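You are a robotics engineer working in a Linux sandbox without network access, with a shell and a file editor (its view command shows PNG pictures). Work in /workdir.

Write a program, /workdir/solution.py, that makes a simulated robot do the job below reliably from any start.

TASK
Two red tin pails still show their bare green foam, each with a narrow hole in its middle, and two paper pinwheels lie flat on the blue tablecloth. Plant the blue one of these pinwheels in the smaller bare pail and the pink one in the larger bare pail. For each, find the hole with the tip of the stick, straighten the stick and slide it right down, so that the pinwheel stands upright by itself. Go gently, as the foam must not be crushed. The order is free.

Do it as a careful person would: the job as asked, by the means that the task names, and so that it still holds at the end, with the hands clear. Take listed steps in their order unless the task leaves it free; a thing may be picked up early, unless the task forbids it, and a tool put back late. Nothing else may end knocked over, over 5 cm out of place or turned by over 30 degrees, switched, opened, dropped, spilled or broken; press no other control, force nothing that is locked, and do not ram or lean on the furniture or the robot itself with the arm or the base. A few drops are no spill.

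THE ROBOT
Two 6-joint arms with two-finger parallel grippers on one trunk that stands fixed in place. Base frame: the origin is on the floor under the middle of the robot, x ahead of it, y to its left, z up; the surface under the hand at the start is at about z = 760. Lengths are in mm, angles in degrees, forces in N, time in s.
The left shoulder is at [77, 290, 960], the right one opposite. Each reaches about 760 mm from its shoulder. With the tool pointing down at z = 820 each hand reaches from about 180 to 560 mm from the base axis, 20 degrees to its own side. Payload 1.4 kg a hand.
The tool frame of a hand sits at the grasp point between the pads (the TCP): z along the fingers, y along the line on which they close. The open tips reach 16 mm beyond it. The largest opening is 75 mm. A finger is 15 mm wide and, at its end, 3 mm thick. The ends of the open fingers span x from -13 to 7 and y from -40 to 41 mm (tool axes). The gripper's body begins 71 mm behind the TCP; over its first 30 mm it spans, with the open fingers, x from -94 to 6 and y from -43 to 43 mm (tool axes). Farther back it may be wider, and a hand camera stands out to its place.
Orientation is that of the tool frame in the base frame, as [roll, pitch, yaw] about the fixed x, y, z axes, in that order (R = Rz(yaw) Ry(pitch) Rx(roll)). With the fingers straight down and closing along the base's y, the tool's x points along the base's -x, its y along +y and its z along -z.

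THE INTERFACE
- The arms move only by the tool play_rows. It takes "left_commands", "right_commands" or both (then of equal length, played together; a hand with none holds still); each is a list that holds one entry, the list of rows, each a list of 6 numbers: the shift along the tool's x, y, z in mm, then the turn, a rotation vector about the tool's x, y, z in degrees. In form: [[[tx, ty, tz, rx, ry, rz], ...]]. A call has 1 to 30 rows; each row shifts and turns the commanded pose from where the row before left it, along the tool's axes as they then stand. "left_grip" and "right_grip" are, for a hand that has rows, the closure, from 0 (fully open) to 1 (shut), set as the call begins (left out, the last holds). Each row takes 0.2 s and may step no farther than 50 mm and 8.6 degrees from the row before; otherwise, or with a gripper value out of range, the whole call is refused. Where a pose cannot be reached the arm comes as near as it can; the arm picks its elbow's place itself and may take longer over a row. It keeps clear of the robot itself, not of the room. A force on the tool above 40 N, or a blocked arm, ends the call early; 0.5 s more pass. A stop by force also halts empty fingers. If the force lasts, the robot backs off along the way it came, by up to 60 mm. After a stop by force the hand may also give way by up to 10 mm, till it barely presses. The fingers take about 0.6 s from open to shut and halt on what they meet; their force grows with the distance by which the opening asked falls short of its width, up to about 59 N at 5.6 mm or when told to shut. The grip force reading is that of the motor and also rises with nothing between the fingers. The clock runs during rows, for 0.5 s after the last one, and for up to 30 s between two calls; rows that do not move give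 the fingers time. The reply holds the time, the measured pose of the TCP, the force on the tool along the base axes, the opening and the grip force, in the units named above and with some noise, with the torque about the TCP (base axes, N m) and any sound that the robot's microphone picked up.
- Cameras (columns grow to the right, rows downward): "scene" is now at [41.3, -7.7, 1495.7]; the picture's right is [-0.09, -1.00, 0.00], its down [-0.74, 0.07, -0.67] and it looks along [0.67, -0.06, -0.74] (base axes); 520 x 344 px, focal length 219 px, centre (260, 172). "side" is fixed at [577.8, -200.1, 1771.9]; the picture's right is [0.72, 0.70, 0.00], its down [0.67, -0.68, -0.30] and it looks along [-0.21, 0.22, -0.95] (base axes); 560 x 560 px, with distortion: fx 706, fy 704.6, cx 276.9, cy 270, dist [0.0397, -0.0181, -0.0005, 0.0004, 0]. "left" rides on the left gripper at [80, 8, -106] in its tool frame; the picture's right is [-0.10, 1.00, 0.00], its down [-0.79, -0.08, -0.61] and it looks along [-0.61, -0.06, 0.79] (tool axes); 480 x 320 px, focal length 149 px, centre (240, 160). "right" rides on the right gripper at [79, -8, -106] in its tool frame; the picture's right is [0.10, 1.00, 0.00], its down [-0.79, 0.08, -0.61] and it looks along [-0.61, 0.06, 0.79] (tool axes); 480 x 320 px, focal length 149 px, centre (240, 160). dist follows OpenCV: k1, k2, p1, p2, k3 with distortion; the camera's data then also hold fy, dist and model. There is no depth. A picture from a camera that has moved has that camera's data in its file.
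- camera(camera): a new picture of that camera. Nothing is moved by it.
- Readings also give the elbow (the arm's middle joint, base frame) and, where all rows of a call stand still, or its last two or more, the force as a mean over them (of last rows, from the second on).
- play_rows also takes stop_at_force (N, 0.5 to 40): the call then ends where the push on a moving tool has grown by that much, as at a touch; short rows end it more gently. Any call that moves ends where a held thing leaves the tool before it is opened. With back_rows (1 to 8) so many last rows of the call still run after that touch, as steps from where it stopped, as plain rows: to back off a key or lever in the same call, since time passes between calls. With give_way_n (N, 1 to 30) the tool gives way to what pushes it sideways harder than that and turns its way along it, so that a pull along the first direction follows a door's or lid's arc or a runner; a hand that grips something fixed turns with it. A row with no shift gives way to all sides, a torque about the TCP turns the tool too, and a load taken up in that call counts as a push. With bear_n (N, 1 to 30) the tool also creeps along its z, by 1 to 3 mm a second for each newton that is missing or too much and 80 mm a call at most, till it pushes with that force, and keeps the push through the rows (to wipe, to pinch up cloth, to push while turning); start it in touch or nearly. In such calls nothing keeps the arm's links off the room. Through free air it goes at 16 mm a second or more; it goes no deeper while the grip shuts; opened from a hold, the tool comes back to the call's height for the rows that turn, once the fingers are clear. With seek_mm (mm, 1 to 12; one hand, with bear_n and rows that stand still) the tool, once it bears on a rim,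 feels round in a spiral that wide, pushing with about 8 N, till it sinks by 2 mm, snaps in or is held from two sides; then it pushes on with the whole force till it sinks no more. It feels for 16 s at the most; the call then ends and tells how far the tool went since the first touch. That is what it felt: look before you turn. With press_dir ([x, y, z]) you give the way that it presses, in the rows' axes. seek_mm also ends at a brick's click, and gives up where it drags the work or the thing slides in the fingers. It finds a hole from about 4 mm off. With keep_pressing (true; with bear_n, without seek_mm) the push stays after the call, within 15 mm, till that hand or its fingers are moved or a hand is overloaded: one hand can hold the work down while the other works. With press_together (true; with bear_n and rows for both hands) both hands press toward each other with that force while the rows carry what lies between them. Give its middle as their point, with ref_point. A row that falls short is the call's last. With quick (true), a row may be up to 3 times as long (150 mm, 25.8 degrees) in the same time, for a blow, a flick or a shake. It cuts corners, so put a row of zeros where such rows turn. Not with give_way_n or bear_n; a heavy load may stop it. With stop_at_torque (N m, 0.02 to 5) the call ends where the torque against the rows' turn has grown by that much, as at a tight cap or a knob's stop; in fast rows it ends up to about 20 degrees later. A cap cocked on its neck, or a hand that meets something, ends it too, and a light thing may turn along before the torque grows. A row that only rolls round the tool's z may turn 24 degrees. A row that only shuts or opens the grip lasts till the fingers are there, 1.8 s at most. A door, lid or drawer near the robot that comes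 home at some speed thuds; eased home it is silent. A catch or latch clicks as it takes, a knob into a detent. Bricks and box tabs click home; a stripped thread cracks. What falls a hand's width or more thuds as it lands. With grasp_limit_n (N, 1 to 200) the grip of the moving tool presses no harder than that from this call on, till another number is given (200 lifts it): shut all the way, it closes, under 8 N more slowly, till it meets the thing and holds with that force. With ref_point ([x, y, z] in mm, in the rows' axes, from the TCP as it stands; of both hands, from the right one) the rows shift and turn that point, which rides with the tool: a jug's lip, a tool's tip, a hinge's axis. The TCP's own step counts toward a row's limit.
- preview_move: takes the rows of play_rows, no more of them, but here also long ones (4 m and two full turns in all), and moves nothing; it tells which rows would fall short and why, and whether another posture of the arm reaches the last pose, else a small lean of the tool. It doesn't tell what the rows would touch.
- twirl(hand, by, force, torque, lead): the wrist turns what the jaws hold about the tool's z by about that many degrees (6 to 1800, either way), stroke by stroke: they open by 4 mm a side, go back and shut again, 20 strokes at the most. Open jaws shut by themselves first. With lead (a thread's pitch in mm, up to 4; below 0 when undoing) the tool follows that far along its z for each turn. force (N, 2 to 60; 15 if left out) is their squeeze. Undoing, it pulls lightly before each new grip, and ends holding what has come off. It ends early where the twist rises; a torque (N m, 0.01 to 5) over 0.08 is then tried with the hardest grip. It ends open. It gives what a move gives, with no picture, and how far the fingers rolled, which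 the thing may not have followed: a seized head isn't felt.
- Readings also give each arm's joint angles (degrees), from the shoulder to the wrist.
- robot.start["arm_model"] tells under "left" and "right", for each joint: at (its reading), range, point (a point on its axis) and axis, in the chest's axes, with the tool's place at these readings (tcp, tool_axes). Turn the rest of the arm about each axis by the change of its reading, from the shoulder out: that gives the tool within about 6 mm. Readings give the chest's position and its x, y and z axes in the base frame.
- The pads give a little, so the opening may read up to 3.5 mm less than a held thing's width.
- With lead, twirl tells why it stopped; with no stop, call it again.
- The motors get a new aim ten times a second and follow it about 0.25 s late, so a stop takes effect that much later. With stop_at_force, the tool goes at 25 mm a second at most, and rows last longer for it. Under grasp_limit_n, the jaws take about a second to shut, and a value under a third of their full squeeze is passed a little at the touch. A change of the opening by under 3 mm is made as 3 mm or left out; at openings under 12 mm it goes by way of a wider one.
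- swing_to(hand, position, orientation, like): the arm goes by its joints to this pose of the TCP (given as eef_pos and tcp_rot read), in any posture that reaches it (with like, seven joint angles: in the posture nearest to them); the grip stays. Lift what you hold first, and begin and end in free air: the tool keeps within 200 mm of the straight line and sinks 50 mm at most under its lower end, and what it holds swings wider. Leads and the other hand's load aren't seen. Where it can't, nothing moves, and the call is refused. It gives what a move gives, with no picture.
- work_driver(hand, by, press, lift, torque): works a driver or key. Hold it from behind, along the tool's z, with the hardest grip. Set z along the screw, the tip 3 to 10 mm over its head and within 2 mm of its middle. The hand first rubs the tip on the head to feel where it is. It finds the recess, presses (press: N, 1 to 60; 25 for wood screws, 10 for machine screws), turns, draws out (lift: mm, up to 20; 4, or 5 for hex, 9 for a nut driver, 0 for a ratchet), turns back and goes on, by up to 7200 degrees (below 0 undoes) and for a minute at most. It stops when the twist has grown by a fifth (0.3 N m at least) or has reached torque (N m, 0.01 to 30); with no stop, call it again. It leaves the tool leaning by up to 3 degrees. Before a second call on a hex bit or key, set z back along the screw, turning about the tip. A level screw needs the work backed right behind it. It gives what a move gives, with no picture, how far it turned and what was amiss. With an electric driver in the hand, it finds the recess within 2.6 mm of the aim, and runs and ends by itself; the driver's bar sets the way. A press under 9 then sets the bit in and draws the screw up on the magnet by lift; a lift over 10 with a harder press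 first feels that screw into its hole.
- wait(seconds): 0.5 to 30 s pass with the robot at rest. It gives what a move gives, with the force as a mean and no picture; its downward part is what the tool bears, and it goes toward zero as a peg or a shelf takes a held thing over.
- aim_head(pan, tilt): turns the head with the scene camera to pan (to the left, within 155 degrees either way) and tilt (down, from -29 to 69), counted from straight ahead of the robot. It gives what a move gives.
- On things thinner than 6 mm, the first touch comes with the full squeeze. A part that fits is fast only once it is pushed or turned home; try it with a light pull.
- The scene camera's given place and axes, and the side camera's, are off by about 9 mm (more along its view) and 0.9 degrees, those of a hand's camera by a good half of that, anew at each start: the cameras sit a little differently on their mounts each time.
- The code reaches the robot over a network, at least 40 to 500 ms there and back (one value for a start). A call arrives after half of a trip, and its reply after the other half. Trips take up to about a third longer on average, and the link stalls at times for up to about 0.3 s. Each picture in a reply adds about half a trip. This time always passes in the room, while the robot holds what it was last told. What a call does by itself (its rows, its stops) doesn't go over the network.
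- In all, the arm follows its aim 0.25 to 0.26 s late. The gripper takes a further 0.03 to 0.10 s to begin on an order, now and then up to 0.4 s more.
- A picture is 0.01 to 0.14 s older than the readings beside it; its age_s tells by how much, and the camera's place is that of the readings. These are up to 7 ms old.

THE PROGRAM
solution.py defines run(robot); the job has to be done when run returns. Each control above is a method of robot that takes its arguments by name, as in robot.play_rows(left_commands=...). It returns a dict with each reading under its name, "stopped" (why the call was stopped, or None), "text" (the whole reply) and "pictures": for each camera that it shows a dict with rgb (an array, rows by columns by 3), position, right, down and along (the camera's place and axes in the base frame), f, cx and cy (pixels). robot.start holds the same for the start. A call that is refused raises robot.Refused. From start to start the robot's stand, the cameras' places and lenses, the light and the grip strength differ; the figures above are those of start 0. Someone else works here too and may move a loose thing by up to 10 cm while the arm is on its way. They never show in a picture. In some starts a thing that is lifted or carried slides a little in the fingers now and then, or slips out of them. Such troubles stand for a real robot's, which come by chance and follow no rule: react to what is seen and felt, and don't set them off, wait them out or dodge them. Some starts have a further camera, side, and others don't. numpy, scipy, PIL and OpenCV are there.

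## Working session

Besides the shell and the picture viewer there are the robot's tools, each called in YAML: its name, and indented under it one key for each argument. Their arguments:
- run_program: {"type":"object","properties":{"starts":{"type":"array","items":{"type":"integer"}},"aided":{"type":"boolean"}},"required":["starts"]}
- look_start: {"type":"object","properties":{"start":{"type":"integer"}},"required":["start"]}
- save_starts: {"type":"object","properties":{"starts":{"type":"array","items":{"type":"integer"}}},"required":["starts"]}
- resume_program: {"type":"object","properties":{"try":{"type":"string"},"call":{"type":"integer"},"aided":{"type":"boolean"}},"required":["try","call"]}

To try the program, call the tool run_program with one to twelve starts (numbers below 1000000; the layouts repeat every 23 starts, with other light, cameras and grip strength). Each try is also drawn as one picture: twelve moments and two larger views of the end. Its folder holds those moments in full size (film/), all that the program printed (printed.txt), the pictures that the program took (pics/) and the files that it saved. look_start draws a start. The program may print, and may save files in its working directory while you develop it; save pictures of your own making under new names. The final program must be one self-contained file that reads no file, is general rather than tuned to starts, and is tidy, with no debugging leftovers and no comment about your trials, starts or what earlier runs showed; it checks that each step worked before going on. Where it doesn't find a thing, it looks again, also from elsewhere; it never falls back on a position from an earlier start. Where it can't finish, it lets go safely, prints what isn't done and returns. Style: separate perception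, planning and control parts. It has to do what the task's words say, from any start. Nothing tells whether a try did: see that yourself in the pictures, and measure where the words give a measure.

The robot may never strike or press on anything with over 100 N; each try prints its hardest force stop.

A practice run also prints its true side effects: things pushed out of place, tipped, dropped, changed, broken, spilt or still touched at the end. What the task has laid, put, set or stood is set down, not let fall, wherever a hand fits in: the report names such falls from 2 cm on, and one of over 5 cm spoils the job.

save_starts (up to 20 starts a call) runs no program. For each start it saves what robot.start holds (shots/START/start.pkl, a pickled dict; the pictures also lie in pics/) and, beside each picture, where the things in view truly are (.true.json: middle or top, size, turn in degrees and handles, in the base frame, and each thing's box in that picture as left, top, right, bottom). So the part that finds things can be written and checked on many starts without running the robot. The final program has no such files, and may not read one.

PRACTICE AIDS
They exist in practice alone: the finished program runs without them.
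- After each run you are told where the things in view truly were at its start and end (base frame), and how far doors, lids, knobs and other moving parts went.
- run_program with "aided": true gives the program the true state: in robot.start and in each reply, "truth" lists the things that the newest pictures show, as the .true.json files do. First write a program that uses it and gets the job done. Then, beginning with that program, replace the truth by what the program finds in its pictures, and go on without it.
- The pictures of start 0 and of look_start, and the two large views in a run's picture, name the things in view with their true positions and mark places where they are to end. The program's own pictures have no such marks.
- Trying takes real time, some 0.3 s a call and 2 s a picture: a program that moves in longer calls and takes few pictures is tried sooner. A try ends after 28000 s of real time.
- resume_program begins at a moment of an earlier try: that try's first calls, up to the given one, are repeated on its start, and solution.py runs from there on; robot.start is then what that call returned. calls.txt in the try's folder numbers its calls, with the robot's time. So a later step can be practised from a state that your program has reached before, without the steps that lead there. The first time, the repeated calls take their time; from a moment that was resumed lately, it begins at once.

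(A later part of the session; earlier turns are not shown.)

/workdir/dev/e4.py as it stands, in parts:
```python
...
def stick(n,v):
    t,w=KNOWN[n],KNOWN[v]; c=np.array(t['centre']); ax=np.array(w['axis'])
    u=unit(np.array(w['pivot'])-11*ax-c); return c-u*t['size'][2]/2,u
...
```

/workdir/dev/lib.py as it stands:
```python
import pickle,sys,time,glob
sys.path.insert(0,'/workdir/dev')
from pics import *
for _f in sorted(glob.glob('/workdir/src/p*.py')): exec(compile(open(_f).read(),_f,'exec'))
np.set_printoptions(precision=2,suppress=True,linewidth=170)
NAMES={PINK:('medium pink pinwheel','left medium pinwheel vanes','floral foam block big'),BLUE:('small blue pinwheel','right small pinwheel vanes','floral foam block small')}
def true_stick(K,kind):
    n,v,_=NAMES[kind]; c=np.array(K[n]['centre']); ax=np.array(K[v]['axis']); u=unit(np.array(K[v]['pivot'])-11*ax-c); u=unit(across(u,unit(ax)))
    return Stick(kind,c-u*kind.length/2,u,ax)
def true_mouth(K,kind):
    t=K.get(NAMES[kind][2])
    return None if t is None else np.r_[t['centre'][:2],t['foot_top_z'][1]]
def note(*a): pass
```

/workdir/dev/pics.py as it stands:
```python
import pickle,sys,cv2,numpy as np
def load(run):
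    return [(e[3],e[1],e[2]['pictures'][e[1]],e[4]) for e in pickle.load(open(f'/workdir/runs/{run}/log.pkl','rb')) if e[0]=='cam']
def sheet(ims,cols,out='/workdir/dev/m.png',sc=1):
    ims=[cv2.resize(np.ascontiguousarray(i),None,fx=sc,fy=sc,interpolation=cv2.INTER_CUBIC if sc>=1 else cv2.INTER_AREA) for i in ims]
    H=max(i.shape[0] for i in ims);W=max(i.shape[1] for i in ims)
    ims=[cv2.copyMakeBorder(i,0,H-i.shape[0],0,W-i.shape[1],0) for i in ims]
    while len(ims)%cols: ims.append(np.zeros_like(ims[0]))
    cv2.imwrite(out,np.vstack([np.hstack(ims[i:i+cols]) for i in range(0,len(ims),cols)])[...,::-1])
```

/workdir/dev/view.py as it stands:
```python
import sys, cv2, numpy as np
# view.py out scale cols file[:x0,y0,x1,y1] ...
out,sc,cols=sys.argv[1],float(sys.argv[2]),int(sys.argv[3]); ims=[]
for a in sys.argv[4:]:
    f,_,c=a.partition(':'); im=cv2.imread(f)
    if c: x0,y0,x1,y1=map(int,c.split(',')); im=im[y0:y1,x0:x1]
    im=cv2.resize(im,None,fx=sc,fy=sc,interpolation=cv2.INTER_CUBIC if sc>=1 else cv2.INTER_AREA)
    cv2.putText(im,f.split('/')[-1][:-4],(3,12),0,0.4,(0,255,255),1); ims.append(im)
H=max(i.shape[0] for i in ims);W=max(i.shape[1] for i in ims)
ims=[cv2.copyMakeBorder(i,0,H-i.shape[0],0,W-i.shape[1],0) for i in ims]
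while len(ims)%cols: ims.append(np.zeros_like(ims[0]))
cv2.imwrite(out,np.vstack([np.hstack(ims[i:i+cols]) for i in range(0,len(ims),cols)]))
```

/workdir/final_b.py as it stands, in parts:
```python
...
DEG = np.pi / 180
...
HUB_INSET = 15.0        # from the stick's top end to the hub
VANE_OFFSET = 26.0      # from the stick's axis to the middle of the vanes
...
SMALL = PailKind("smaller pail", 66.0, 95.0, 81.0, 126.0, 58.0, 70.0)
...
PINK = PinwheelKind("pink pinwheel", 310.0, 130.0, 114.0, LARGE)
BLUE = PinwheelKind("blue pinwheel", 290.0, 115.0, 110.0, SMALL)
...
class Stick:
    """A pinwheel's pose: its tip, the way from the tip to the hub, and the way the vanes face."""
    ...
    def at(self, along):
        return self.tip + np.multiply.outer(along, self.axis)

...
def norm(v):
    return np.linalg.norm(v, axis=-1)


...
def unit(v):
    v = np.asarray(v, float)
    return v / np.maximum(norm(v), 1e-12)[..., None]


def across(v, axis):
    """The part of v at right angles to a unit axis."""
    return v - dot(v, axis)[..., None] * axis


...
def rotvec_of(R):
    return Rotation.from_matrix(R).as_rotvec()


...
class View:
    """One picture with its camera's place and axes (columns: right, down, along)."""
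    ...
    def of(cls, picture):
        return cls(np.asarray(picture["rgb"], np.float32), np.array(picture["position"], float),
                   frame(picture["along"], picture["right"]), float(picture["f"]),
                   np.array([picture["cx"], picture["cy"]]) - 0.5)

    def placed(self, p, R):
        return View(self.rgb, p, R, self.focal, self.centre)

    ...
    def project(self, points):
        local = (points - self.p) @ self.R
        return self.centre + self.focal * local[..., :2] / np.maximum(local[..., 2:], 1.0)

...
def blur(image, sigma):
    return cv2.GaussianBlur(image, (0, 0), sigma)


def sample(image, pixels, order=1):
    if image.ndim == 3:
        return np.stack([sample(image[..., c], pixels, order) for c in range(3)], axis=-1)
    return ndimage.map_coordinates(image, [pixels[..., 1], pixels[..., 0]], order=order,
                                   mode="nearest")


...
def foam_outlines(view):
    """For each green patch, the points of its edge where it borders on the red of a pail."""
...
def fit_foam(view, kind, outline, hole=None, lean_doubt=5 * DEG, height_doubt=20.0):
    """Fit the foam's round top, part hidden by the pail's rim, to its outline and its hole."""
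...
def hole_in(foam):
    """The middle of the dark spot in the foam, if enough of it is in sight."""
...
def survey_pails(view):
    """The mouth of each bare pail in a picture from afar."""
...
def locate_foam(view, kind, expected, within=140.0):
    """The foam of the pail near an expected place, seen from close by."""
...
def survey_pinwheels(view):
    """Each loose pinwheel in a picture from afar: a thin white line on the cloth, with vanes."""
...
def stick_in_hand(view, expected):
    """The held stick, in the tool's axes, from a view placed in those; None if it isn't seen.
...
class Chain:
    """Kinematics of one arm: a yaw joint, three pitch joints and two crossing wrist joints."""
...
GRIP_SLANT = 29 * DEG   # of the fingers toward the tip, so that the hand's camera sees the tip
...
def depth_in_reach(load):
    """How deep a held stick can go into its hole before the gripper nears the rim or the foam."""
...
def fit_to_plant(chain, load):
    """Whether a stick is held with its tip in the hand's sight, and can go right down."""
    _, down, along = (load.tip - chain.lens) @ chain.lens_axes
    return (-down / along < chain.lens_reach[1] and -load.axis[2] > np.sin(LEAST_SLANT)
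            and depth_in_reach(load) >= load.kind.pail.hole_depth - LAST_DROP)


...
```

View /workdir/m.png

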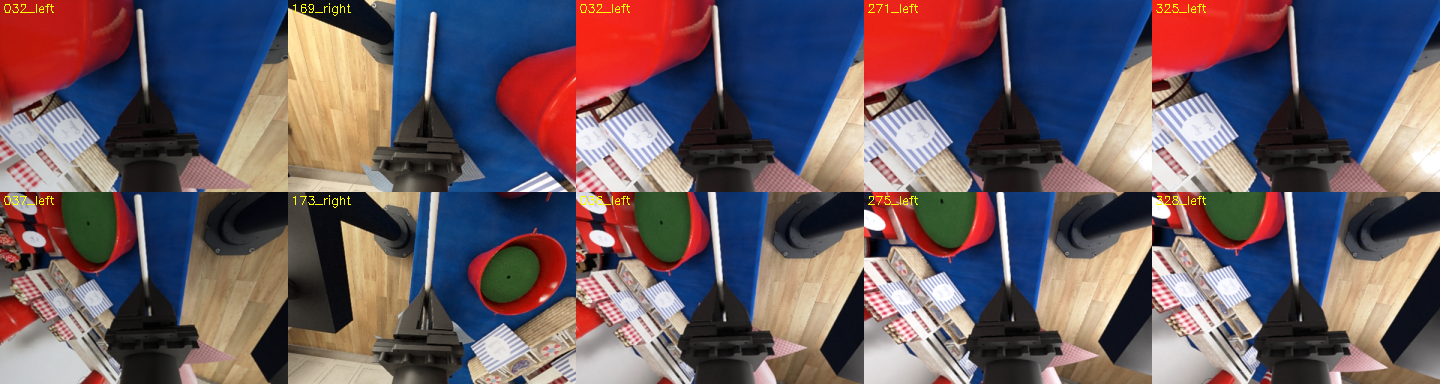

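run_program:
  starts: [5060,5061,5063,5064,5066,5067,5069,5070,5084,5087,5090,5093]
  aided: false

```text
start 5060: the program ran to its end; ended at 447 s after 260 calls; force stops 0; side effects: none; picture: runs/039_start5060/film.png
truly, at the start (base frame, mm): small blue pinwheel middle [382.0, -240.0, 793.0], turned 5.0 degrees; medium pink pinwheel middle [435.0, 251.0, 797.0], turned -172.0 degrees; right small pinwheel vanes middle [393.0, -372.0, 790.0], turned to 7.3 degrees (shut 0.0, open 360.0); floral foam block middle [530.0, 90.0, 818.0], turned -88.0 degrees; medium tin pail middle [530.0, 90.0, 831.0], turned -90.0 degrees; floral foam block middle [550.0, -175.0, 810.0], turned -90.0 degrees; small tin pail middle [550.0, -175.0, 823.0], turned -90.0 degrees; right small pail handle middle [591.0, -175.0, 827.0], turned to -0.0 degrees (shut 0.0, open 266.0); left medium pail handle middle [578.0, 90.0, 828.0], turned to -0.0 degrees (shut 0.0, open 276.0); left medium pinwheel vanes middle [415.0, 392.0, 793.0], turned to 9.2 degrees (shut 0.0, open 360.0)
truly, at the end (base frame, mm): small blue pinwheel middle [554.0, -171.0, 930.0], turned 154.0 degrees; medium pink pinwheel middle [531.0, 89.0, 940.0], turned 62.0 degrees; right small pinwheel vanes middle [567.0, -147.0, 1059.0], turned to 16.3 degrees (shut 0.0, open 360.0); side plate middle [430.0, -740.0, 770.0], turned -90.0 degrees; side plate middle [430.0, 740.0, 770.0], turned -90.0 degrees; small tin pail middle [550.0, -175.0, 823.0], turned -90.0 degrees; floral foam block middle [553.0, -172.0, 810.0], turned -89.0 degrees
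truly, parts that move: right small pinwheel vanes turns from 0 (shut) to 360 (open) degrees: 7.3 at the start, 5 to 16.3 on the way, 16.3 at the end; right small pail handle turns from 0 (shut) to 266 (open) degrees: -0 at the start, -0 to -0 on the way, -0 at the end; left medium pail handle turns from 0 (shut) to 276 (open) degrees: -0 at the start, -0 to -0 on the way, -0 at the end; left medium pinwheel vanes turns from 0 (shut) to 360 (open) degrees: 9.2 at the start, 7.2 to 9.2 on the way, 7.3 at the end

start 5061: the program ran to its end; ended at 363 s after 288 calls; force stops 0; side effects: none; picture: runs/039_start5061/film.png
truly, at the start (base frame, mm): small blue pinwheel middle [482.0, -240.0, 793.0], turned 5.0 degrees; medium pink pinwheel middle [535.0, 251.0, 797.0], turned -172.0 degrees; right small pinwheel vanes middle [493.0, -372.0, 790.0], turned to 7.3 degrees (shut 0.0, open 360.0); floral foam block middle [630.0, 90.0, 818.0], turned -88.0 degrees; medium tin pail middle [630.0, 90.0, 831.0], turned -90.0 degrees; left medium pinwheel vanes middle [515.0, 392.0, 793.0], turned to 9.2 degrees (shut 0.0, open 360.0); left medium pail handle middle [678.0, 90.0, 828.0], turned to -0.0 degrees (shut 0.0, open 276.0)
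truly, at the end (base frame, mm): small blue pinwheel middle [655.0, -173.0, 930.0], turned 94.0 degrees; medium pink pinwheel middle [633.0, 86.0, 940.0], turned 74.0 degrees
truly, parts that move: right small pinwheel vanes turns from 0 (shut) to 360 (open) degrees: 7.3 at the start, 4.3 to 8.9 on the way, 8.9 at the end; left medium pinwheel vanes turns from 0 (shut) to 360 (open) degrees: 9.2 at the start, 0.4 to 9.2 on the way, 0.4 at the end; left medium pail handle turns from 0 (shut) to 276 (open) degrees: -0 at the start, -0 to -0 on the way, -0 at the end; right small pail handle turns from 0 (shut) to 266 (open) degrees: -0 at the start, -0 to -0 on the way, -0 at the end

start 5063: the program ran to its end; ended at 484 s after 398 calls; force stops 0; side effects: none; picture: runs/039_start5063/film.png
truly, at the start (base frame, mm): small blue pinwheel middle [382.0, -240.0, 793.0], turned 5.0 degrees; medium pink pinwheel middle [435.0, 251.0, 797.0], turned -172.0 degrees; floral foam block middle [550.0, -175.0, 810.0], turned -90.0 degrees; small tin pail middle [550.0, -175.0, 823.0], turned -90.0 degrees; right small pinwheel vanes middle [393.0, -372.0, 790.0], turned to 7.3 degrees (shut 0.0, open 360.0); floral foam block middle [530.0, 90.0, 818.0], turned -88.0 degrees; medium tin pail middle [530.0, 90.0, 831.0], turned -90.0 degrees; right small pail handle middle [591.0, -175.0, 827.0], turned to -0.0 degrees (shut 0.0, open 266.0); left medium pail handle middle [578.0, 90.0, 828.0], turned to -0.0 degrees (shut 0.0, open 276.0); left medium pinwheel vanes middle [415.0, 392.0, 793.0], turned to 9.2 degrees (shut 0.0, open 360.0)
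truly, at the end (base frame, mm): small blue pinwheel middle [557.0, -173.0, 930.0], turned 149.0 degrees; medium pink pinwheel middle [533.0, 89.0, 940.0], turned 42.0 degrees; right small pinwheel vanes middle [571.0, -150.0, 1059.0], turned to 2.5 degrees (shut 0.0, open 360.0); side plate middle [430.0, 740.0, 770.0], turned -90.0 degrees; small tin pail middle [550.0, -175.0, 823.0], turned -90.0 degrees; side plate middle [430.0, -740.0, 770.0], turned -90.0 degrees; floral foam block middle [557.0, -174.0, 810.0], turned -89.0 degrees
truly, parts that move: right small pinwheel vanes turns from 0 (shut) to 360 (open) degrees: 7.3 at the start, 2.2 to 7.3 on the way, 2.5 at the end; right small pail handle turns from 0 (shut) to 266 (open) degrees: -0 at the start, -0 to -0 on the way, -0 at the end; left medium pail handle turns from 0 (shut) to 276 (open) degrees: -0 at the start, -0 to -0 on the way, -0 at the end; left medium pinwheel vanes turns from 0 (shut) to 360 (open) degrees: 9.2 at the start, 9.2 to 17.2 on the way, 16.6 at the end

start 5064: the program ran to its end; ended at 291 s after 216 calls; force stops 0; side effects: none; picture: runs/039_start5064/film.png
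truly, at the start (base frame, mm): small blue pinwheel middle [482.0, -240.0, 793.0], turned 5.0 degrees; medium pink pinwheel middle [535.0, 251.0, 797.0], turned -172.0 degrees; medium left foam hole top [630.0, 90.0, 785.0], turned -88.0 degrees; right small pinwheel vanes middle [493.0, -372.0, 790.0], turned to 7.3 degrees (shut 0.0, open 360.0); floral foam block middle [650.0, -175.0, 810.0], turned -90.0 degrees; small tin pail middle [650.0, -175.0, 823.0], turned -90.0 degrees; floral foam block middle [630.0, 90.0, 818.0], turned -88.0 degrees; medium tin pail middle [630.0, 90.0, 831.0], turned -90.0 degrees; right small pail handle middle [691.0, -175.0, 827.0], turned to -0.0 degrees (shut 0.0, open 266.0); left medium pinwheel vanes middle [515.0, 392.0, 793.0], turned to 9.2 degrees (shut 0.0, open 360.0)
truly, at the end (base frame, mm): small blue pinwheel middle [646.0, -175.0, 930.0], turned 86.0 degrees; medium pink pinwheel middle [628.0, 90.0, 940.0], turned 84.0 degrees; medium left foam hole top [627.0, 90.0, 785.0], turned -87.0 degrees
truly, parts that move: right small pinwheel vanes turns from 0 (shut) to 360 (open) degrees: 7.3 at the start, 7.3 to 15.1 on the way, 15.1 at the end; right small pail handle turns from 0 (shut) to 266 (open) degrees: -0 at the start, -0 to -0 on the way, -0 at the end; left medium pinwheel vanes turns from 0 (shut) to 360 (open) degrees: 9.2 at the start, 5.3 to 9.2 on the way, 5.7 at the end; left medium pail handle turns from 0 (shut) to 276 (open) degrees: -0 at the start, -0 to -0 on the way, -0 at the end

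start 5066: the program ran to its end; ended at 393 s after 271 calls; force stops 0; side effects: none; picture: runs/039_start5066/film.png
truly, at the start (base frame, mm): small blue pinwheel middle [382.0, -240.0, 793.0], turned 5.0 degrees; medium pink pinwheel middle [435.0, 251.0, 797.0], turned -172.0 degrees; floral foam block middle [550.0, -175.0, 810.0], turned -90.0 degrees; small tin pail middle [550.0, -175.0, 823.0], turned -90.0 degrees; floral foam block middle [530.0, 90.0, 818.0], turned -88.0 degrees; medium tin pail middle [530.0, 90.0, 831.0], turned -90.0 degrees; right small pinwheel vanes middle [393.0, -372.0, 790.0], turned to 7.3 degrees (shut 0.0, open 360.0); right small pail handle middle [591.0, -175.0, 827.0], turned to -0.0 degrees (shut 0.0, open 266.0); left medium pail handle middle [578.0, 90.0, 828.0], turned to -0.0 degrees (shut 0.0, open 276.0); left medium pinwheel vanes middle [415.0, 392.0, 793.0], turned to 9.2 degrees (shut 0.0, open 360.0)
truly, at the end (base frame, mm): small blue pinwheel middle [553.0, -174.0, 930.0], turned 149.0 degrees; medium pink pinwheel middle [533.0, 91.0, 940.0], turned 53.0 degrees; right small pinwheel vanes middle [567.0, -150.0, 1059.0], turned to 9.7 degrees (shut 0.0, open 360.0); side plate middle [430.0, -740.0, 770.0], turned -90.0 degrees; side plate middle [430.0, 740.0, 770.0], turned -90.0 degrees; small tin pail middle [550.0, -175.0, 823.0], turned -90.0 degrees; floral foam block middle [552.0, -175.0, 810.0], turned -90.0 degrees
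truly, parts that move: right small pinwheel vanes turns from 0 (shut) to 360 (open) degrees: 7.3 at the start, 7.3 to 9.9 on the way, 9.7 at the end; right small pail handle turns from 0 (shut) to 266 (open) degrees: -0 at the start, -0 to -0 on the way, -0 at the end; left medium pail handle turns from 0 (shut) to 276 (open) degrees: -0 at the start, -0 to -0 on the way, -0 at the end; left medium pinwheel vanes turns from 0 (shut) to 360 (open) degrees: 9.2 at the start, 7.6 to 9.2 on the way, 8.5 at the end

start 5067: the program ran to its end; ended at 410 s after 273 calls; force stops 0; side effects: none; picture: runs/039_start5067/film.png
truly, at the start (base frame, mm): small blue pinwheel middle [482.0, -240.0, 793.0], turned 5.0 degrees; medium pink pinwheel middle [535.0, 251.0, 797.0], turned -172.0 degrees; medium left foam hole top [630.0, 90.0, 785.0], turned -88.0 degrees; right small pinwheel vanes middle [493.0, -372.0, 790.0], turned to 7.3 degrees (shut 0.0, open 360.0); floral foam block middle [630.0, 90.0, 818.0], turned -88.0 degrees; medium tin pail middle [630.0, 90.0, 831.0], turned -90.0 degrees
truly, at the end (base frame, mm): small blue pinwheel middle [651.0, -176.0, 930.0], turned 98.0 degrees; medium pink pinwheel middle [630.0, 89.0, 940.0], turned 63.0 degrees; medium left foam hole top [629.0, 90.0, 785.0], turned -88.0 degrees
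truly, parts that move: right small pinwheel vanes turns from 0 (shut) to 360 (open) degrees: 7.3 at the start, 7.3 to 13.3 on the way, 13.2 at the end; left medium pinwheel vanes turns from 0 (shut) to 360 (open) degrees: 9.2 at the start, 3.1 to 19.8 on the way, 15.5 at the end; left medium pail handle turns from 0 (shut) to 276 (open) degrees: -0 at the start, -0 to -0 on the way, -0 at the end; right small pail handle turns from 0 (shut) to 266 (open) degrees: -0 at the start, -0 to -0 on the way, -0 at the end

start 5069: the program ran to its end; ended at 326 s after 194 calls; force stops 0; side effects: none; picture: runs/039_start5069/film.png
truly, at the start (base frame, mm): small blue pinwheel middle [382.0, -240.0, 793.0], turned 5.0 degrees; medium pink pinwheel middle [435.0, 251.0, 797.0], turned -172.0 degrees; floral foam block middle [550.0, -175.0, 810.0], turned -90.0 degrees; small tin pail middle [550.0, -175.0, 823.0], turned -90.0 degrees; floral foam block middle [530.0, 90.0, 818.0], turned -88.0 degrees; right small pinwheel vanes middle [393.0, -372.0, 790.0], turned to 7.3 degrees (shut 0.0, open 360.0); medium tin pail middle [530.0, 90.0, 831.0], turned -90.0 degrees; right small pail handle middle [591.0, -175.0, 827.0], turned to -0.0 degrees (shut 0.0, open 266.0); left medium pail handle middle [578.0, 90.0, 828.0], turned to -0.0 degrees (shut 0.0, open 276.0); left medium pinwheel vanes middle [415.0, 392.0, 793.0], turned to 9.2 degrees (shut 0.0, open 360.0)
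truly, at the end (base frame, mm): small blue pinwheel middle [550.0, -174.0, 930.0], turned 139.0 degrees; medium pink pinwheel middle [530.0, 89.0, 940.0], turned 46.0 degrees; side plate middle [430.0, -740.0, 770.0], turned -90.0 degrees; right small pinwheel vanes middle [569.0, -152.0, 1059.0], turned to 14.9 degrees (shut 0.0, open 360.0); side plate middle [430.0, 740.0, 770.0], turned -90.0 degrees; floral foam block middle [549.0, -175.0, 810.0], turned -89.0 degrees; small tin pail middle [550.0, -175.0, 823.0], turned -90.0 degrees
truly, parts that move: right small pinwheel vanes turns from 0 (shut) to 360 (open) degrees: 7.3 at the start, 7.3 to 14.9 on the way, 14.9 at the end; right small pail handle turns from 0 (shut) to 266 (open) degrees: -0 at the start, -0 to -0 on the way, -0 at the end; left medium pail handle turns from 0 (shut) to 276 (open) degrees: -0 at the start, -0 to -0 on the way, -0 at the end; left medium pinwheel vanes turns from 0 (shut) to 360 (open) degrees: 9.2 at the start, 7.5 to 11.5 on the way, 8.9 at the end

start 5070: the program ran to its end; ended at 583 s after 440 calls; force stops 0; side effects: none; picture: runs/039_start5070/film.png
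truly, at the start (base frame, mm): small blue pinwheel middle [482.0, -240.0, 793.0], turned 5.0 degrees; medium pink pinwheel middle [535.0, 251.0, 797.0], turned -172.0 degrees; right small pinwheel vanes middle [493.0, -372.0, 790.0], turned to 7.3 degrees (shut 0.0, open 360.0); floral foam block middle [630.0, 90.0, 818.0], turned -88.0 degrees; medium tin pail middle [630.0, 90.0, 831.0], turned -90.0 degrees
truly, at the end (base frame, mm): small blue pinwheel middle [653.0, -172.0, 930.0], turned 110.0 degrees; medium pink pinwheel middle [635.0, 86.0, 940.0], turned 57.0 degrees
truly, parts that move: right small pinwheel vanes turns from 0 (shut) to 360 (open) degrees: 7.3 at the start, 4.8 to 11.8 on the way, 9.8 at the end; left medium pinwheel vanes turns from 0 (shut) to 360 (open) degrees: 9.2 at the start, 6.6 to 9.4 on the way, 7.4 at the end; right small pail handle turns from 0 (shut) to 266 (open) degrees: -0 at the start, -0 to -0 on the way, -0 at the end; left medium pail handle turns from 0 (shut) to 276 (open) degrees: -0 at the start, -0 to -0 on the way, -0 at the end

start 5084: the program ran to its end; ended at 413 s after 357 calls; force stops 0; side effects: none; picture: runs/039_start5084/film.png
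truly, at the start (base frame, mm): small blue pinwheel middle [482.0, -240.0, 793.0], turned 5.0 degrees; medium pink pinwheel middle [535.0, 251.0, 797.0], turned -172.0 degrees; right small pinwheel vanes middle [493.0, -372.0, 790.0], turned to 7.3 degrees (shut 0.0, open 360.0); floral foam block middle [630.0, 90.0, 818.0], turned -88.0 degrees; medium tin pail middle [630.0, 90.0, 831.0], turned -90.0 degrees; left medium pinwheel vanes middle [515.0, 392.0, 793.0], turned to 9.2 degrees (shut 0.0, open 360.0); left medium pail handle middle [678.0, 90.0, 828.0], turned to -0.0 degrees (shut 0.0, open 276.0)
truly, at the end (base frame, mm): small blue pinwheel middle [655.0, -174.0, 930.0], turned 93.0 degrees; medium pink pinwheel middle [637.0, 89.0, 940.0], turned 75.0 degrees
truly, parts that move: right small pinwheel vanes turns from 0 (shut) to 360 (open) degrees: 7.3 at the start, 7.3 to 11.5 on the way, 11.5 at the end; left medium pinwheel vanes turns from 0 (shut) to 360 (open) degrees: 9.2 at the start, 7.4 to 13.2 on the way, 7.5 at the end; left medium pail handle turns from 0 (shut) to 276 (open) degrees: -0 at the start, -0 to -0 on the way, -0 at the end; right small pail handle turns from 0 (shut) to 266 (open) degrees: -0 at the start, -0 to -0 on the way, -0 at the end

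start 5087: the program ran to its end; ended at 336 s after 278 calls; force stops 0; side effects: none; picture: runs/039_start5087/film.png
truly, at the start (base frame, mm): small blue pinwheel middle [482.0, -240.0, 793.0], turned 5.0 degrees; medium pink pinwheel middle [535.0, 251.0, 797.0], turned -172.0 degrees; right small pinwheel vanes middle [493.0, -372.0, 790.0], turned to 7.3 degrees (shut 0.0, open 360.0); floral foam block middle [630.0, 90.0, 818.0], turned -88.0 degrees; medium tin pail middle [630.0, 90.0, 831.0], turned -90.0 degrees; left medium pinwheel vanes middle [515.0, 392.0, 793.0], turned to 9.2 degrees (shut 0.0, open 360.0); left medium pail handle middle [678.0, 90.0, 828.0], turned to -0.0 degrees (shut 0.0, open 276.0)
truly, at the end (base frame, mm): small blue pinwheel middle [655.0, -175.0, 930.0], turned 107.0 degrees; medium pink pinwheel middle [632.0, 89.0, 940.0], turned 85.0 degrees
truly, parts that move: right small pinwheel vanes turns from 0 (shut) to 360 (open) degrees: 7.3 at the start, 7.3 to 18.5 on the way, 18.5 at the end; left medium pinwheel vanes turns from 0 (shut) to 360 (open) degrees: 9.2 at the start, 7.5 to 9.2 on the way, 8.4 at the end; left medium pail handle turns from 0 (shut) to 276 (open) degrees: -0 at the start, -0 to -0 on the way, -0 at the end; right small pail handle turns from 0 (shut) to 266 (open) degrees: -0 at the start, -0 to -0 on the way, -0 at the end

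start 5090: the program ran to its end; ended at 311 s after 208 calls; force stops 0; side effects: none; picture: runs/039_start5090/film.png
truly, at the start (base frame, mm): small blue pinwheel middle [482.0, -240.0, 793.0], turned 5.0 degrees; medium pink pinwheel middle [535.0, 251.0, 797.0], turned -172.0 degrees; right small pinwheel vanes middle [493.0, -372.0, 790.0], turned to 7.3 degrees (shut 0.0, open 360.0); floral foam block middle [630.0, 90.0, 818.0], turned -88.0 degrees; medium tin pail middle [630.0, 90.0, 831.0], turned -90.0 degrees; left medium pinwheel vanes middle [515.0, 392.0, 793.0], turned to 9.2 degrees (shut 0.0, open 360.0); left medium pail handle middle [678.0, 90.0, 828.0], turned to -0.0 degrees (shut 0.0, open 276.0)
truly, at the end (base frame, mm): small blue pinwheel middle [651.0, -176.0, 930.0], turned 108.0 degrees; medium pink pinwheel middle [631.0, 91.0, 940.0], turned 83.0 degrees
truly, parts that move: right small pinwheel vanes turns from 0 (shut) to 360 (open) degrees: 7.3 at the start, 7.2 to 12.6 on the way, 12.6 at the end; left medium pinwheel vanes turns from 0 (shut) to 360 (open) degrees: 9.2 at the start, 3.6 to 10.5 on the way, 8.1 at the end; left medium pail handle turns from 0 (shut) to 276 (open) degrees: -0 at the start, -0 to -0 on the way, -0 at the end; right small pail handle turns from 0 (shut) to 266 (open) degrees: -0 at the start, -0 to -0 on the way, -0 at the end

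start 5093: the program ran to its end; ended at 364 s after 233 calls; force stops 0; side effects: none; picture: runs/039_start5093/film.png
truly, at the start (base frame, mm): small blue pinwheel middle [482.0, -240.0, 793.0], turned 5.0 degrees; medium pink pinwheel middle [535.0, 251.0, 797.0], turned -172.0 degrees; right small pinwheel vanes middle [493.0, -372.0, 790.0], turned to 7.3 degrees (shut 0.0, open 360.0); floral foam block middle [630.0, 90.0, 818.0], turned -88.0 degrees; medium tin pail middle [630.0, 90.0, 831.0], turned -90.0 degrees; left medium pinwheel vanes middle [515.0, 392.0, 793.0], turned to 9.2 degrees (shut 0.0, open 360.0); left medium pail handle middle [678.0, 90.0, 828.0], turned to -0.0 degrees (shut 0.0, open 276.0)
truly, at the end (base frame, mm): small blue pinwheel middle [653.0, -175.0, 930.0], turned 123.0 degrees; medium pink pinwheel middle [630.0, 90.0, 940.0], turned 88.0 degrees
truly, parts that move: right small pinwheel vanes turns from 0 (shut) to 360 (open) degrees: 7.3 at the start, 6.1 to 11.8 on the way, 8.7 at the end; left medium pinwheel vanes turns from 0 (shut) to 360 (open) degrees: 9.2 at the start, 6.4 to 9.6 on the way, 6.6 at the end; left medium pail handle turns from 0 (shut) to 276 (open) degrees: -0 at the start, -0 to -0 on the way, -0 at the end; right small pail handle turns from 0 (shut) to 266 (open) degrees: -0 at the start, -0 to -0 on the way, -0 at the end
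```

```bash
cd /workdir; cmp solution.py final_b.py && echo same; wc -c runs/039_*/printed.txt | tail -1; for d in runs/039_*; do n=$(ls $d/pics | grep -c 'scene.png'); echo -n "${d: -4} scenes $n: "; if [ $n -gt 3 ]; then ls $d/pics | grep png | sed 's/.png//; s/_left/l/; s/_right/r/; s/_scene/S/' | sort -n | tail -n +5 | tr '\n' ' '; fi; echo; done; python3 dev/view.py m.png 1 6 $(for d in runs/038_* runs/039_*; do echo $d/film.png:180,620,480,830; done)
```

```text
same
0 total
5060 scenes 3: 
5061 scenes 3: 
5063 scenes 4: 006S 011l 015l 018l 034l 038l 074S 078r 080r 083r 101r 105r 109r 110r 112r 113r 119l 121r 123r 125r 126l 140r 141l 147r 148l 159r 160l 177r 178l 184r 185l 197r 198l 214r 215l 221r 222l 235r 236l 251r 252l 259r 260l 273r 274l 290r 291l 297r 298l 310l 330l 336S 340l 343l 346l 358l 361l 365l 366l 368l 369l 373r 376l 379l 381l 382r 394l 395r 401l 402r 410r 436r 
5064 scenes 3: 
5066 scenes 3: 
5067 scenes 4: 005S 010l 016l 021l 040l 044l 077S 081r 086r 090r 102r 106r 110r 111r 113r 114r 117r 118r 124l 127r 130r 133r 135l 144r 145l 153r 154l 163l 186l 192S 196l 200l 203l 223l 227l 230l 231l 233l 234l 237l 238l 242r 244l 248l 250l 251r 258l 259r 264l 265r 274r 306r 
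5069 scenes 3: 
5070 scenes 4: 005S 010r 014r 017r 039r 043r 074S 078r 083r 086r 107r 111r 115r 116r 118r 119r 121r 122r 127l 129r 133r 136r 137l 147r 148l 159r 160l 170r 171l 183r 184l 189r 190l 200r 201l 211r 212l 216r 217l 228l 252l 258S 262l 267l 270l 286l 289l 293l 294l 298r 300l 304l 306l 307r 319l 320r 325l 326r 338l 339r 348l 349r 353l 354r 366l 367r 375l 376r 382l 383r 394l 395r 404l 405r 411l 412r 422l 423r 433l 434r 439l 440r 449r 480r 
5084 scenes 3: 
5087 scenes 3: 
5090 scenes 3: 
5093 scenes 4: 005S 010l 014l 019l 038l 043l 047l 048l 051l 052l 057r 059l 063l 065l 066r 077l 078r 088l 089r 097r 127r 135S 139r 143r 147r 165r 169r 173r 174r 176r 177r 179r 180r 185l 191S 193r 194r 196r 197r 202l 204r 208r 212r 213l 221r 222l 229r 230l 239l 265l 
```

View /workdir/m.png

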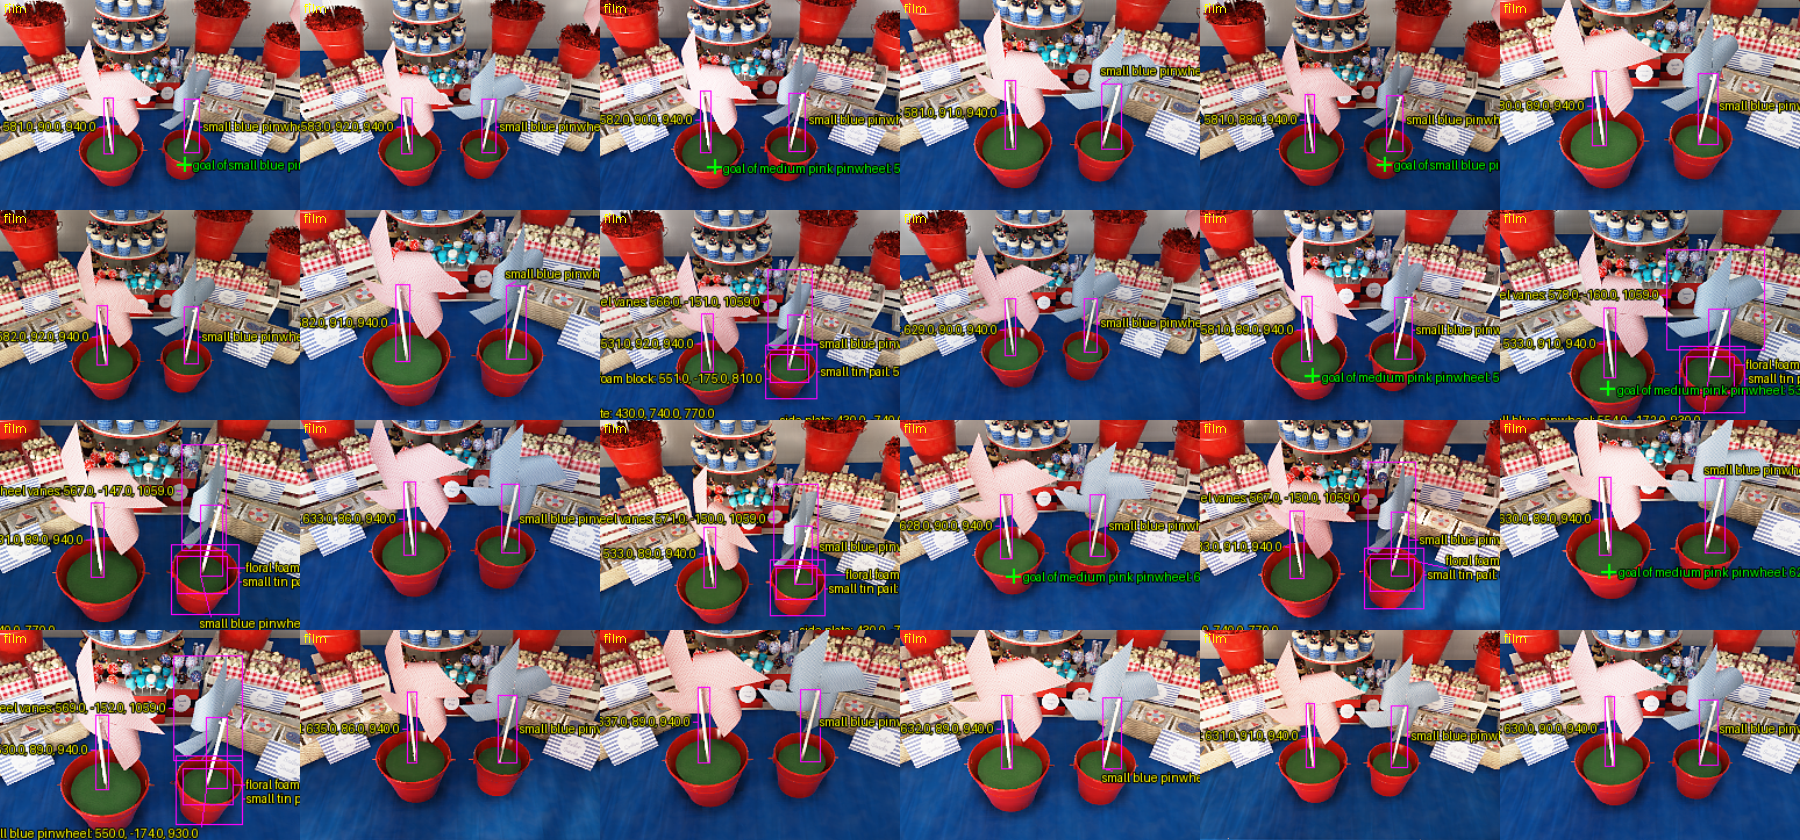

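```bash
cd /workdir; R=runs/039_start; python3 dev/view.py m.png 0.8 4 ${R}5063/pics/034_left.png ${R}5067/pics/040_left.png ${R}5070/pics/039_right.png ${R}5093/pics/185_left.png ${R}5063/pics/038_left.png ${R}5067/pics/044_left.png ${R}5070/pics/043_right.png ${R}5093/pics/202_left.png
```

```text
(no output)
```

View /workdir/m.png

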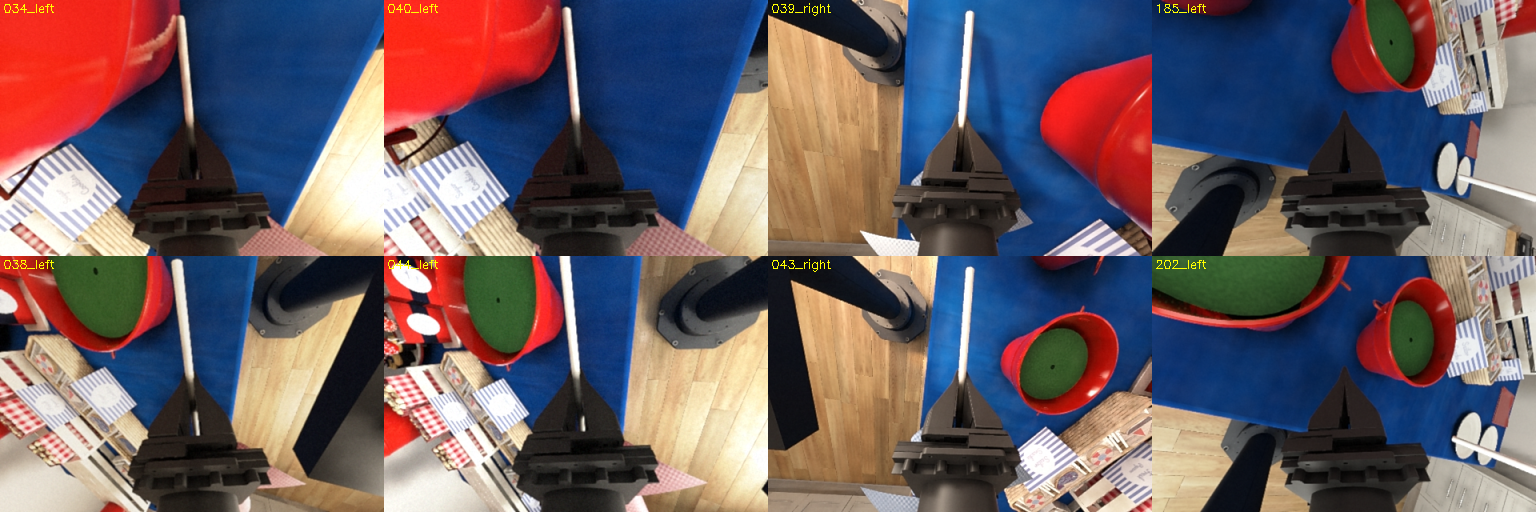

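```bash
cd /workdir/dev; cat > t42.py <<'EOF'
from lib import *
import json
def pic(f):
    d = json.load(open(f[:-4] + '.json')); d['rgb'] = cv2.imread(f)[..., ::-1]; return View.of(d)
v = pic('../runs/039_start5093/pics/185_left.png'); m = np.array([650., -175, 855])
print('foam', locate_foam(v, SMALL, m) is not None)
for o in foam_outlines(v):
    f = fit_foam(v, SMALL, o); h = hole_in(f); print(len(o), f.mouth, f.misfit, h)
    if h is not None: e = fit_foam(v, SMALL, o, h); print('  exact', e.mouth, e.misfit, norm(rotvec_of(e.view.R @ v.R.T)) / DEG)
start = pickle.load(open('../shots/1/start.pkl', 'rb')); ch = Chain(start, 'right')
s = GRIP_SLANT; ax = -np.array([np.cos(s), 0, np.sin(s)]); load = Stick(BLUE, -BLUE.grip_at * ax, ax, unit(across(np.array([0, 0, 1.]), ax)))
for n in ('039', '043'):
    load = stick_in_hand(pic(f'../runs/039_start5070/pics/{n}_right.png').placed(ch.lens, ch.lens_axes), load)
    print(n, -load.tip @ load.axis, np.arcsin(-load.axis[2]) / DEG, depth_in_reach(load), fit_to_plant(ch, load))
EOF
python3 t42.py; sed -n '183,190p' ../runs/039_start5093/calls.txt | cut -c1-170; sed -n '42,50p' ../runs/039_start5070/calls.txt | cut -c1-170
```

```text
foam True
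203 [ 646.95 -171.6   878.  ] 0.19095055319716606 [298.5   52.61]
  exact [ 646.24 -176.31  873.67] 0.26172891260962033 1.3125189851065835
039 110.11117513173865 28.965320976539182 70.0 True
043 110.0892710869078 28.975035040589052 70.0 True
183 299.3 s play_rows
184 300.2 s play_rows
185 301.2 s play_rows
186 302.1 s play_rows
187 303.1 s play_rows
188 304.0 s play_rows
189 304.2 s camera
190 304.7 s camera
42 73.9 s play_rows
43 75.0 s play_rows
44 76.2 s play_rows
45 77.4 s play_rows
46 78.5 s play_rows
47 79.6 s play_rows
48 80.8 s play_rows
49 81.9 s play_rows
50 83.5 s play_rows
```

```bash
cd /workdir/dev; cat > t43.py <<'EOF'
from lib import *
import json
def pic(f):
    d = json.load(open(f[:-4] + '.json')); d['rgb'] = cv2.imread(f)[..., ::-1]; return View.of(d)
for n in ('005', '074', '258'):
    v = pic(f'../runs/039_start5070/pics/{n}_scene.png')
    print(n, {k.name: (s.tip, s.axis) for k, s in survey_pinwheels(v).items()}, {k.name: m for k, m in survey_pails(v).items()})
EOF
python3 t43.py; cd ..; head -12 runs/039_start5070/calls.txt | tr '\n' ';'; python3 dev/view.py m.png 1.5 2 runs/039_start5070/pics/005_scene.png runs/039_start5070/pics/074_scene.png
```

```text
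005 {'pink pinwheel': (array([ 477.35, -111.23,  764.  ]), array([ 0.08, -0.98,  0.18])), 'blue pinwheel': (array([233.13, 220.82, 764.  ]), array([0.64, 0.75, 0.18]))} {'larger pail': array([637.11,  78.12, 875.  ]), 'smaller pail': array([ 659.65, -193.11,  856.92])}
074 {'pink pinwheel': (array([570.31,  89.16, 764.  ]), array([-0.12,  0.98,  0.18])), 'blue pinwheel': (array([ 486.14, -126.4 ,  764.  ]), array([ 0.08, -0.98,  0.18]))} {'larger pail': array([637.34,  78.21, 874.96]), 'smaller pail': array([ 659.94, -193.15,  856.87])}
258 {'pink pinwheel': (array([570.35,  89.21, 764.  ]), array([-0.12,  0.98,  0.18]))} {'larger pail': array([637.31,  78.19, 874.95]), 'smaller pail': array([ 660.35, -190.81,  857.1 ])}
1 5.3 s play_rows;2 6.6 s play_rows;3 7.8 s aim_head;4 8.1 s camera;5 13.2 s play_rows;6 19.7 s play_rows;7 19.9 s camera;8 24.3 s play_rows;9 25.2 s play_rows;10 25.4 s camera;11 27.8 s play_rows;12 28.8 s play_rows;
```

View /workdir/m.png

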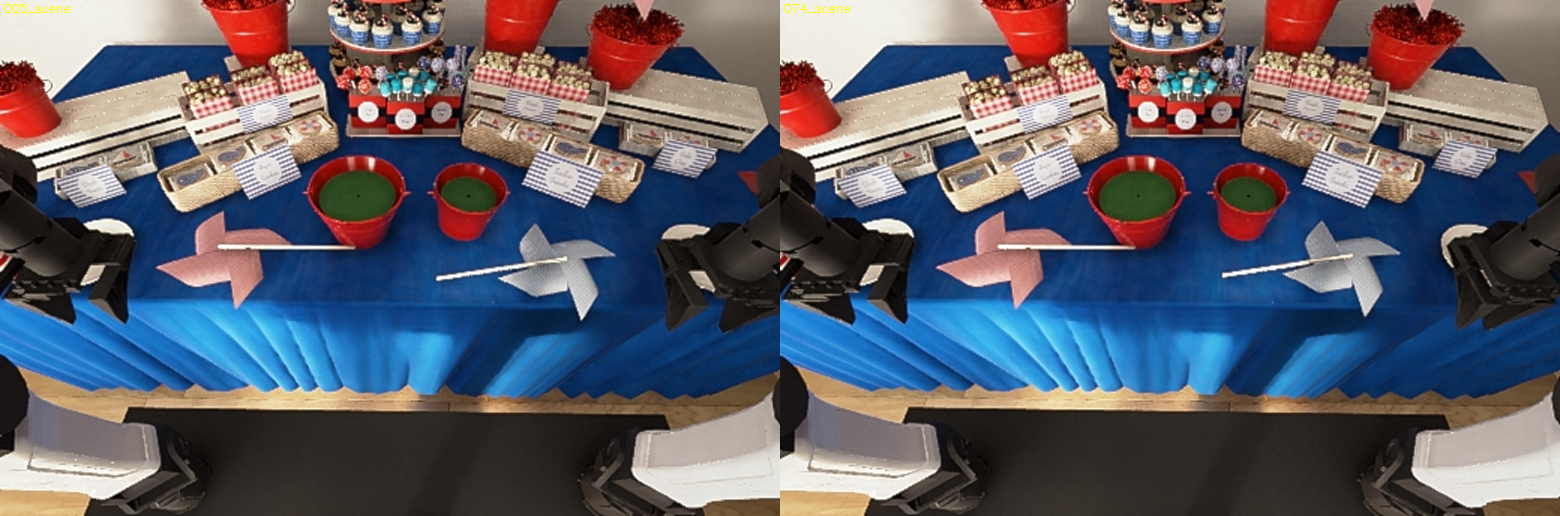

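```bash
cd /workdir/dev; nproc; cat > t44.py <<'EOF'
from lib import *
import json, os, inspect
from multiprocessing import Pool
def pic(f):
    d = json.load(open(f[:-4] + '.json')); d['rgb'] = cv2.imread(f)[..., ::-1]; return View.of(d)
calls = []
_like = likeness
def likeness(view, smooth, stick, white):
    s = _like(view, smooth, stick, white); calls.append((stick.kind.name[:4], round(s, 2), stick.tip[:2].round(), (white / white[1]).round(2))); return s
v = pic('../runs/039_start5070/pics/005_scene.png'); survey_pinwheels(v)
for c in calls[::3]:
    if c[1] > 0.7: print(c)
print(len(glob.glob('../runs/*/pics/*_scene.png')))
EOF
python3 t44.py
```

```text
2
570
```

```bash
cd /workdir/dev; sed -i 's/^v = pic/import lib; lib.likeness = likeness\nv = pic/' t44.py; python3 t44.py
```

```text
('pink', np.float64(1.25), array([570.,  89.]), array([1.03, 1.  , 0.97]))
('pink', np.float64(1.4), array([ 477., -111.]), array([0.89, 1.  , 1.16]))
('blue', np.float64(0.71), array([ 477., -111.]), array([1.01, 1.  , 1.01]))
('pink', np.float64(1.07), array([356., 366.]), array([0.54, 1.  , 1.2 ]))
('pink', np.float64(1.01), array([371., 297.]), array([0.52, 1.  , 1.23]))
('pink', np.float64(1.1), array([356., 366.]), array([0.54, 1.  , 1.21]))
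('pink', np.float64(0.82), array([571., 178.]), array([1.05, 1.  , 0.96]))
('pink', np.float64(1.04), array([371., 297.]), array([0.53, 1.  , 1.21]))
('pink', np.float64(1.25), array([570.,  89.]), array([1.01, 1.  , 0.99]))
('pink', np.float64(1.05), array([367., 225.]), array([0.54, 1.  , 1.24]))
('pink', np.float64(1.35), array([570.,  89.]), array([0.94, 1.  , 1.13]))
('pink', np.float64(1.31), array([570.,  89.]), array([0.97, 1.  , 1.09]))
570
```

```bash
cd /workdir/dev; cat > t45.py <<'EOF'
from lib import *
import json, os
def pic(f):
    d = json.load(open(f[:-4] + '.json')); d['rgb'] = cv2.imread(f)[..., ::-1]; return View.of(d)
num = lambda f: int(os.path.basename(f).split('_')[0])
seen = set(); rows = []
for d in sorted(glob.glob('../runs/0*_start*'), reverse=True):
    s = int(d.split('start')[1]); fs = sorted([f for f in glob.glob(d + '/pics/*_scene.png') if 0 < num(f) < 9], key=num)
    if s in seen or not fs: continue
    seen.add(s); v = pic(fs[0]); found = survey_pinwheels(v)
    if s == 5070: v = pic(d + '/pics/074_scene.png'); found = survey_pinwheels(v)
    if len(found) < 2: print(s, 'missing'); continue
    sm = blur(v.rgb, 0.8); row = [s]
    for kind in (PINK, BLUE):
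        st = found[kind]; sideways = np.cross(st.axis, st.facing); a = np.r_[-140:141:20] * DEG
        ring = np.outer(np.cos(a), st.axis) + np.outer(np.sin(a), sideways); hub = st.at(kind.length - HUB_INSET) + 0.6 * VANE_OFFSET * st.facing
        c = np.median(sample(sm, v.project(hub + np.concatenate([24 * ring, 42 * ring]))), axis=0); row += [c[0] / c[1], c[2] / c[1], c[1]]
        px = sample(v.rgb, v.project(st.at(np.arange(15, 140, 2.0))), order=0); w = np.median(px[px.min(axis=1) >= np.median(px.min(axis=1))], axis=0); row += [w[0] / w[1], w[2] / w[1], w[1]]
    low = sm.min(axis=2); b = sm[(low > np.percentile(low, 90)) & (sm.max(axis=2) < 250)]; w = np.median(b / b[:, 1:2], axis=0); row += [w[0], w[2], np.percentile(low, 90)]
    rows.append(row)
R = np.array(rows); print(len(R)); names = 'pink_r pink_b pink_g st_r st_b st_g blue_r blue_b blue_g st_r st_b st_g W_r W_b W'.split()
for n, c in zip(names, R.T[1:]): print(n, np.percentile(c, [0, 10, 50, 90, 100]))
print('rel pink r', np.percentile(R[:, 1] / R[:, 13], [0, 10, 50, 90, 100]), 'b', np.percentile(R[:, 2] / R[:, 14], [0, 10, 50, 90, 100]))
print('rel blue r', np.percentile(R[:, 7] / R[:, 13], [0, 10, 50, 90, 100]), 'b', np.percentile(R[:, 8] / R[:, 14], [0, 10, 50, 90, 100]))
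print('r/b pink', np.percentile(R[:, 1] / R[:, 2], [0, 10, 50, 90, 100]), 'blue', np.percentile(R[:, 7] / R[:, 8], [0, 10, 50, 90, 100]))
print('rel r/b pink', np.percentile(R[:, 1] / R[:, 2] / R[:, 13] * R[:, 14], [0, 10, 50, 90, 100]), 'blue', np.percentile(R[:, 7] / R[:, 8] / R[:, 13] * R[:, 14], [0, 10, 50, 90, 100]))
print('rel g', np.percentile(R[:, 3] / R[:, 15], [0, 10, 50, 90, 100]), np.percentile(R[:, 9] / R[:, 15], [0, 10, 50, 90, 100]))
EOF
time python3 t45.py
```

```text
73
pink_r [1.27 1.34 1.41 1.49 1.56]
pink_b [0.89 0.93 0.97 1.01 1.06]
pink_g [107.36 122.3  138.37 160.15 195.09]
st_r [0.96 1.   1.   1.04 1.1 ]
st_b [0.94 0.96 1.   1.01 1.06]
st_g [137.5 225.4 255.  255.  255. ]
blue_r [0.37 0.89 0.94 0.99 1.05]
blue_b [1.   1.02 1.06 1.11 1.23]
blue_g [ 98.91 121.47 141.45 163.67 198.28]
st_r [0.57 1.   1.   1.03 1.05]
st_b [0.94 0.97 1.   1.02 1.27]
st_g [192.5 233.2 255.  255.  255. ]
W_r [0.94 1.   1.02 1.05 1.1 ]
W_b [0.92 0.95 0.98 1.   1.03]
W [152.88 174.55 192.19 210.73 247.91]
rel pink r [1.26 1.33 1.4  1.45 1.5 ] b [0.93 0.96 0.99 1.02 1.03]
rel blue r [0.37 0.9  0.92 0.96 1.01] b [1.03 1.06 1.09 1.12 1.25]
r/b pink [1.2  1.35 1.47 1.57 1.75] blue [0.3  0.81 0.88 0.96 1.03]
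rel r/b pink [1.25 1.33 1.4  1.49 1.6 ] blue [0.29 0.8  0.84 0.9  0.96]
rel g [0.58 0.65 0.73 0.81 0.88] [0.59 0.65 0.75 0.84 0.9 ]
real	3m6.755s
user	2m53.076s
sys	0m10.327s
```

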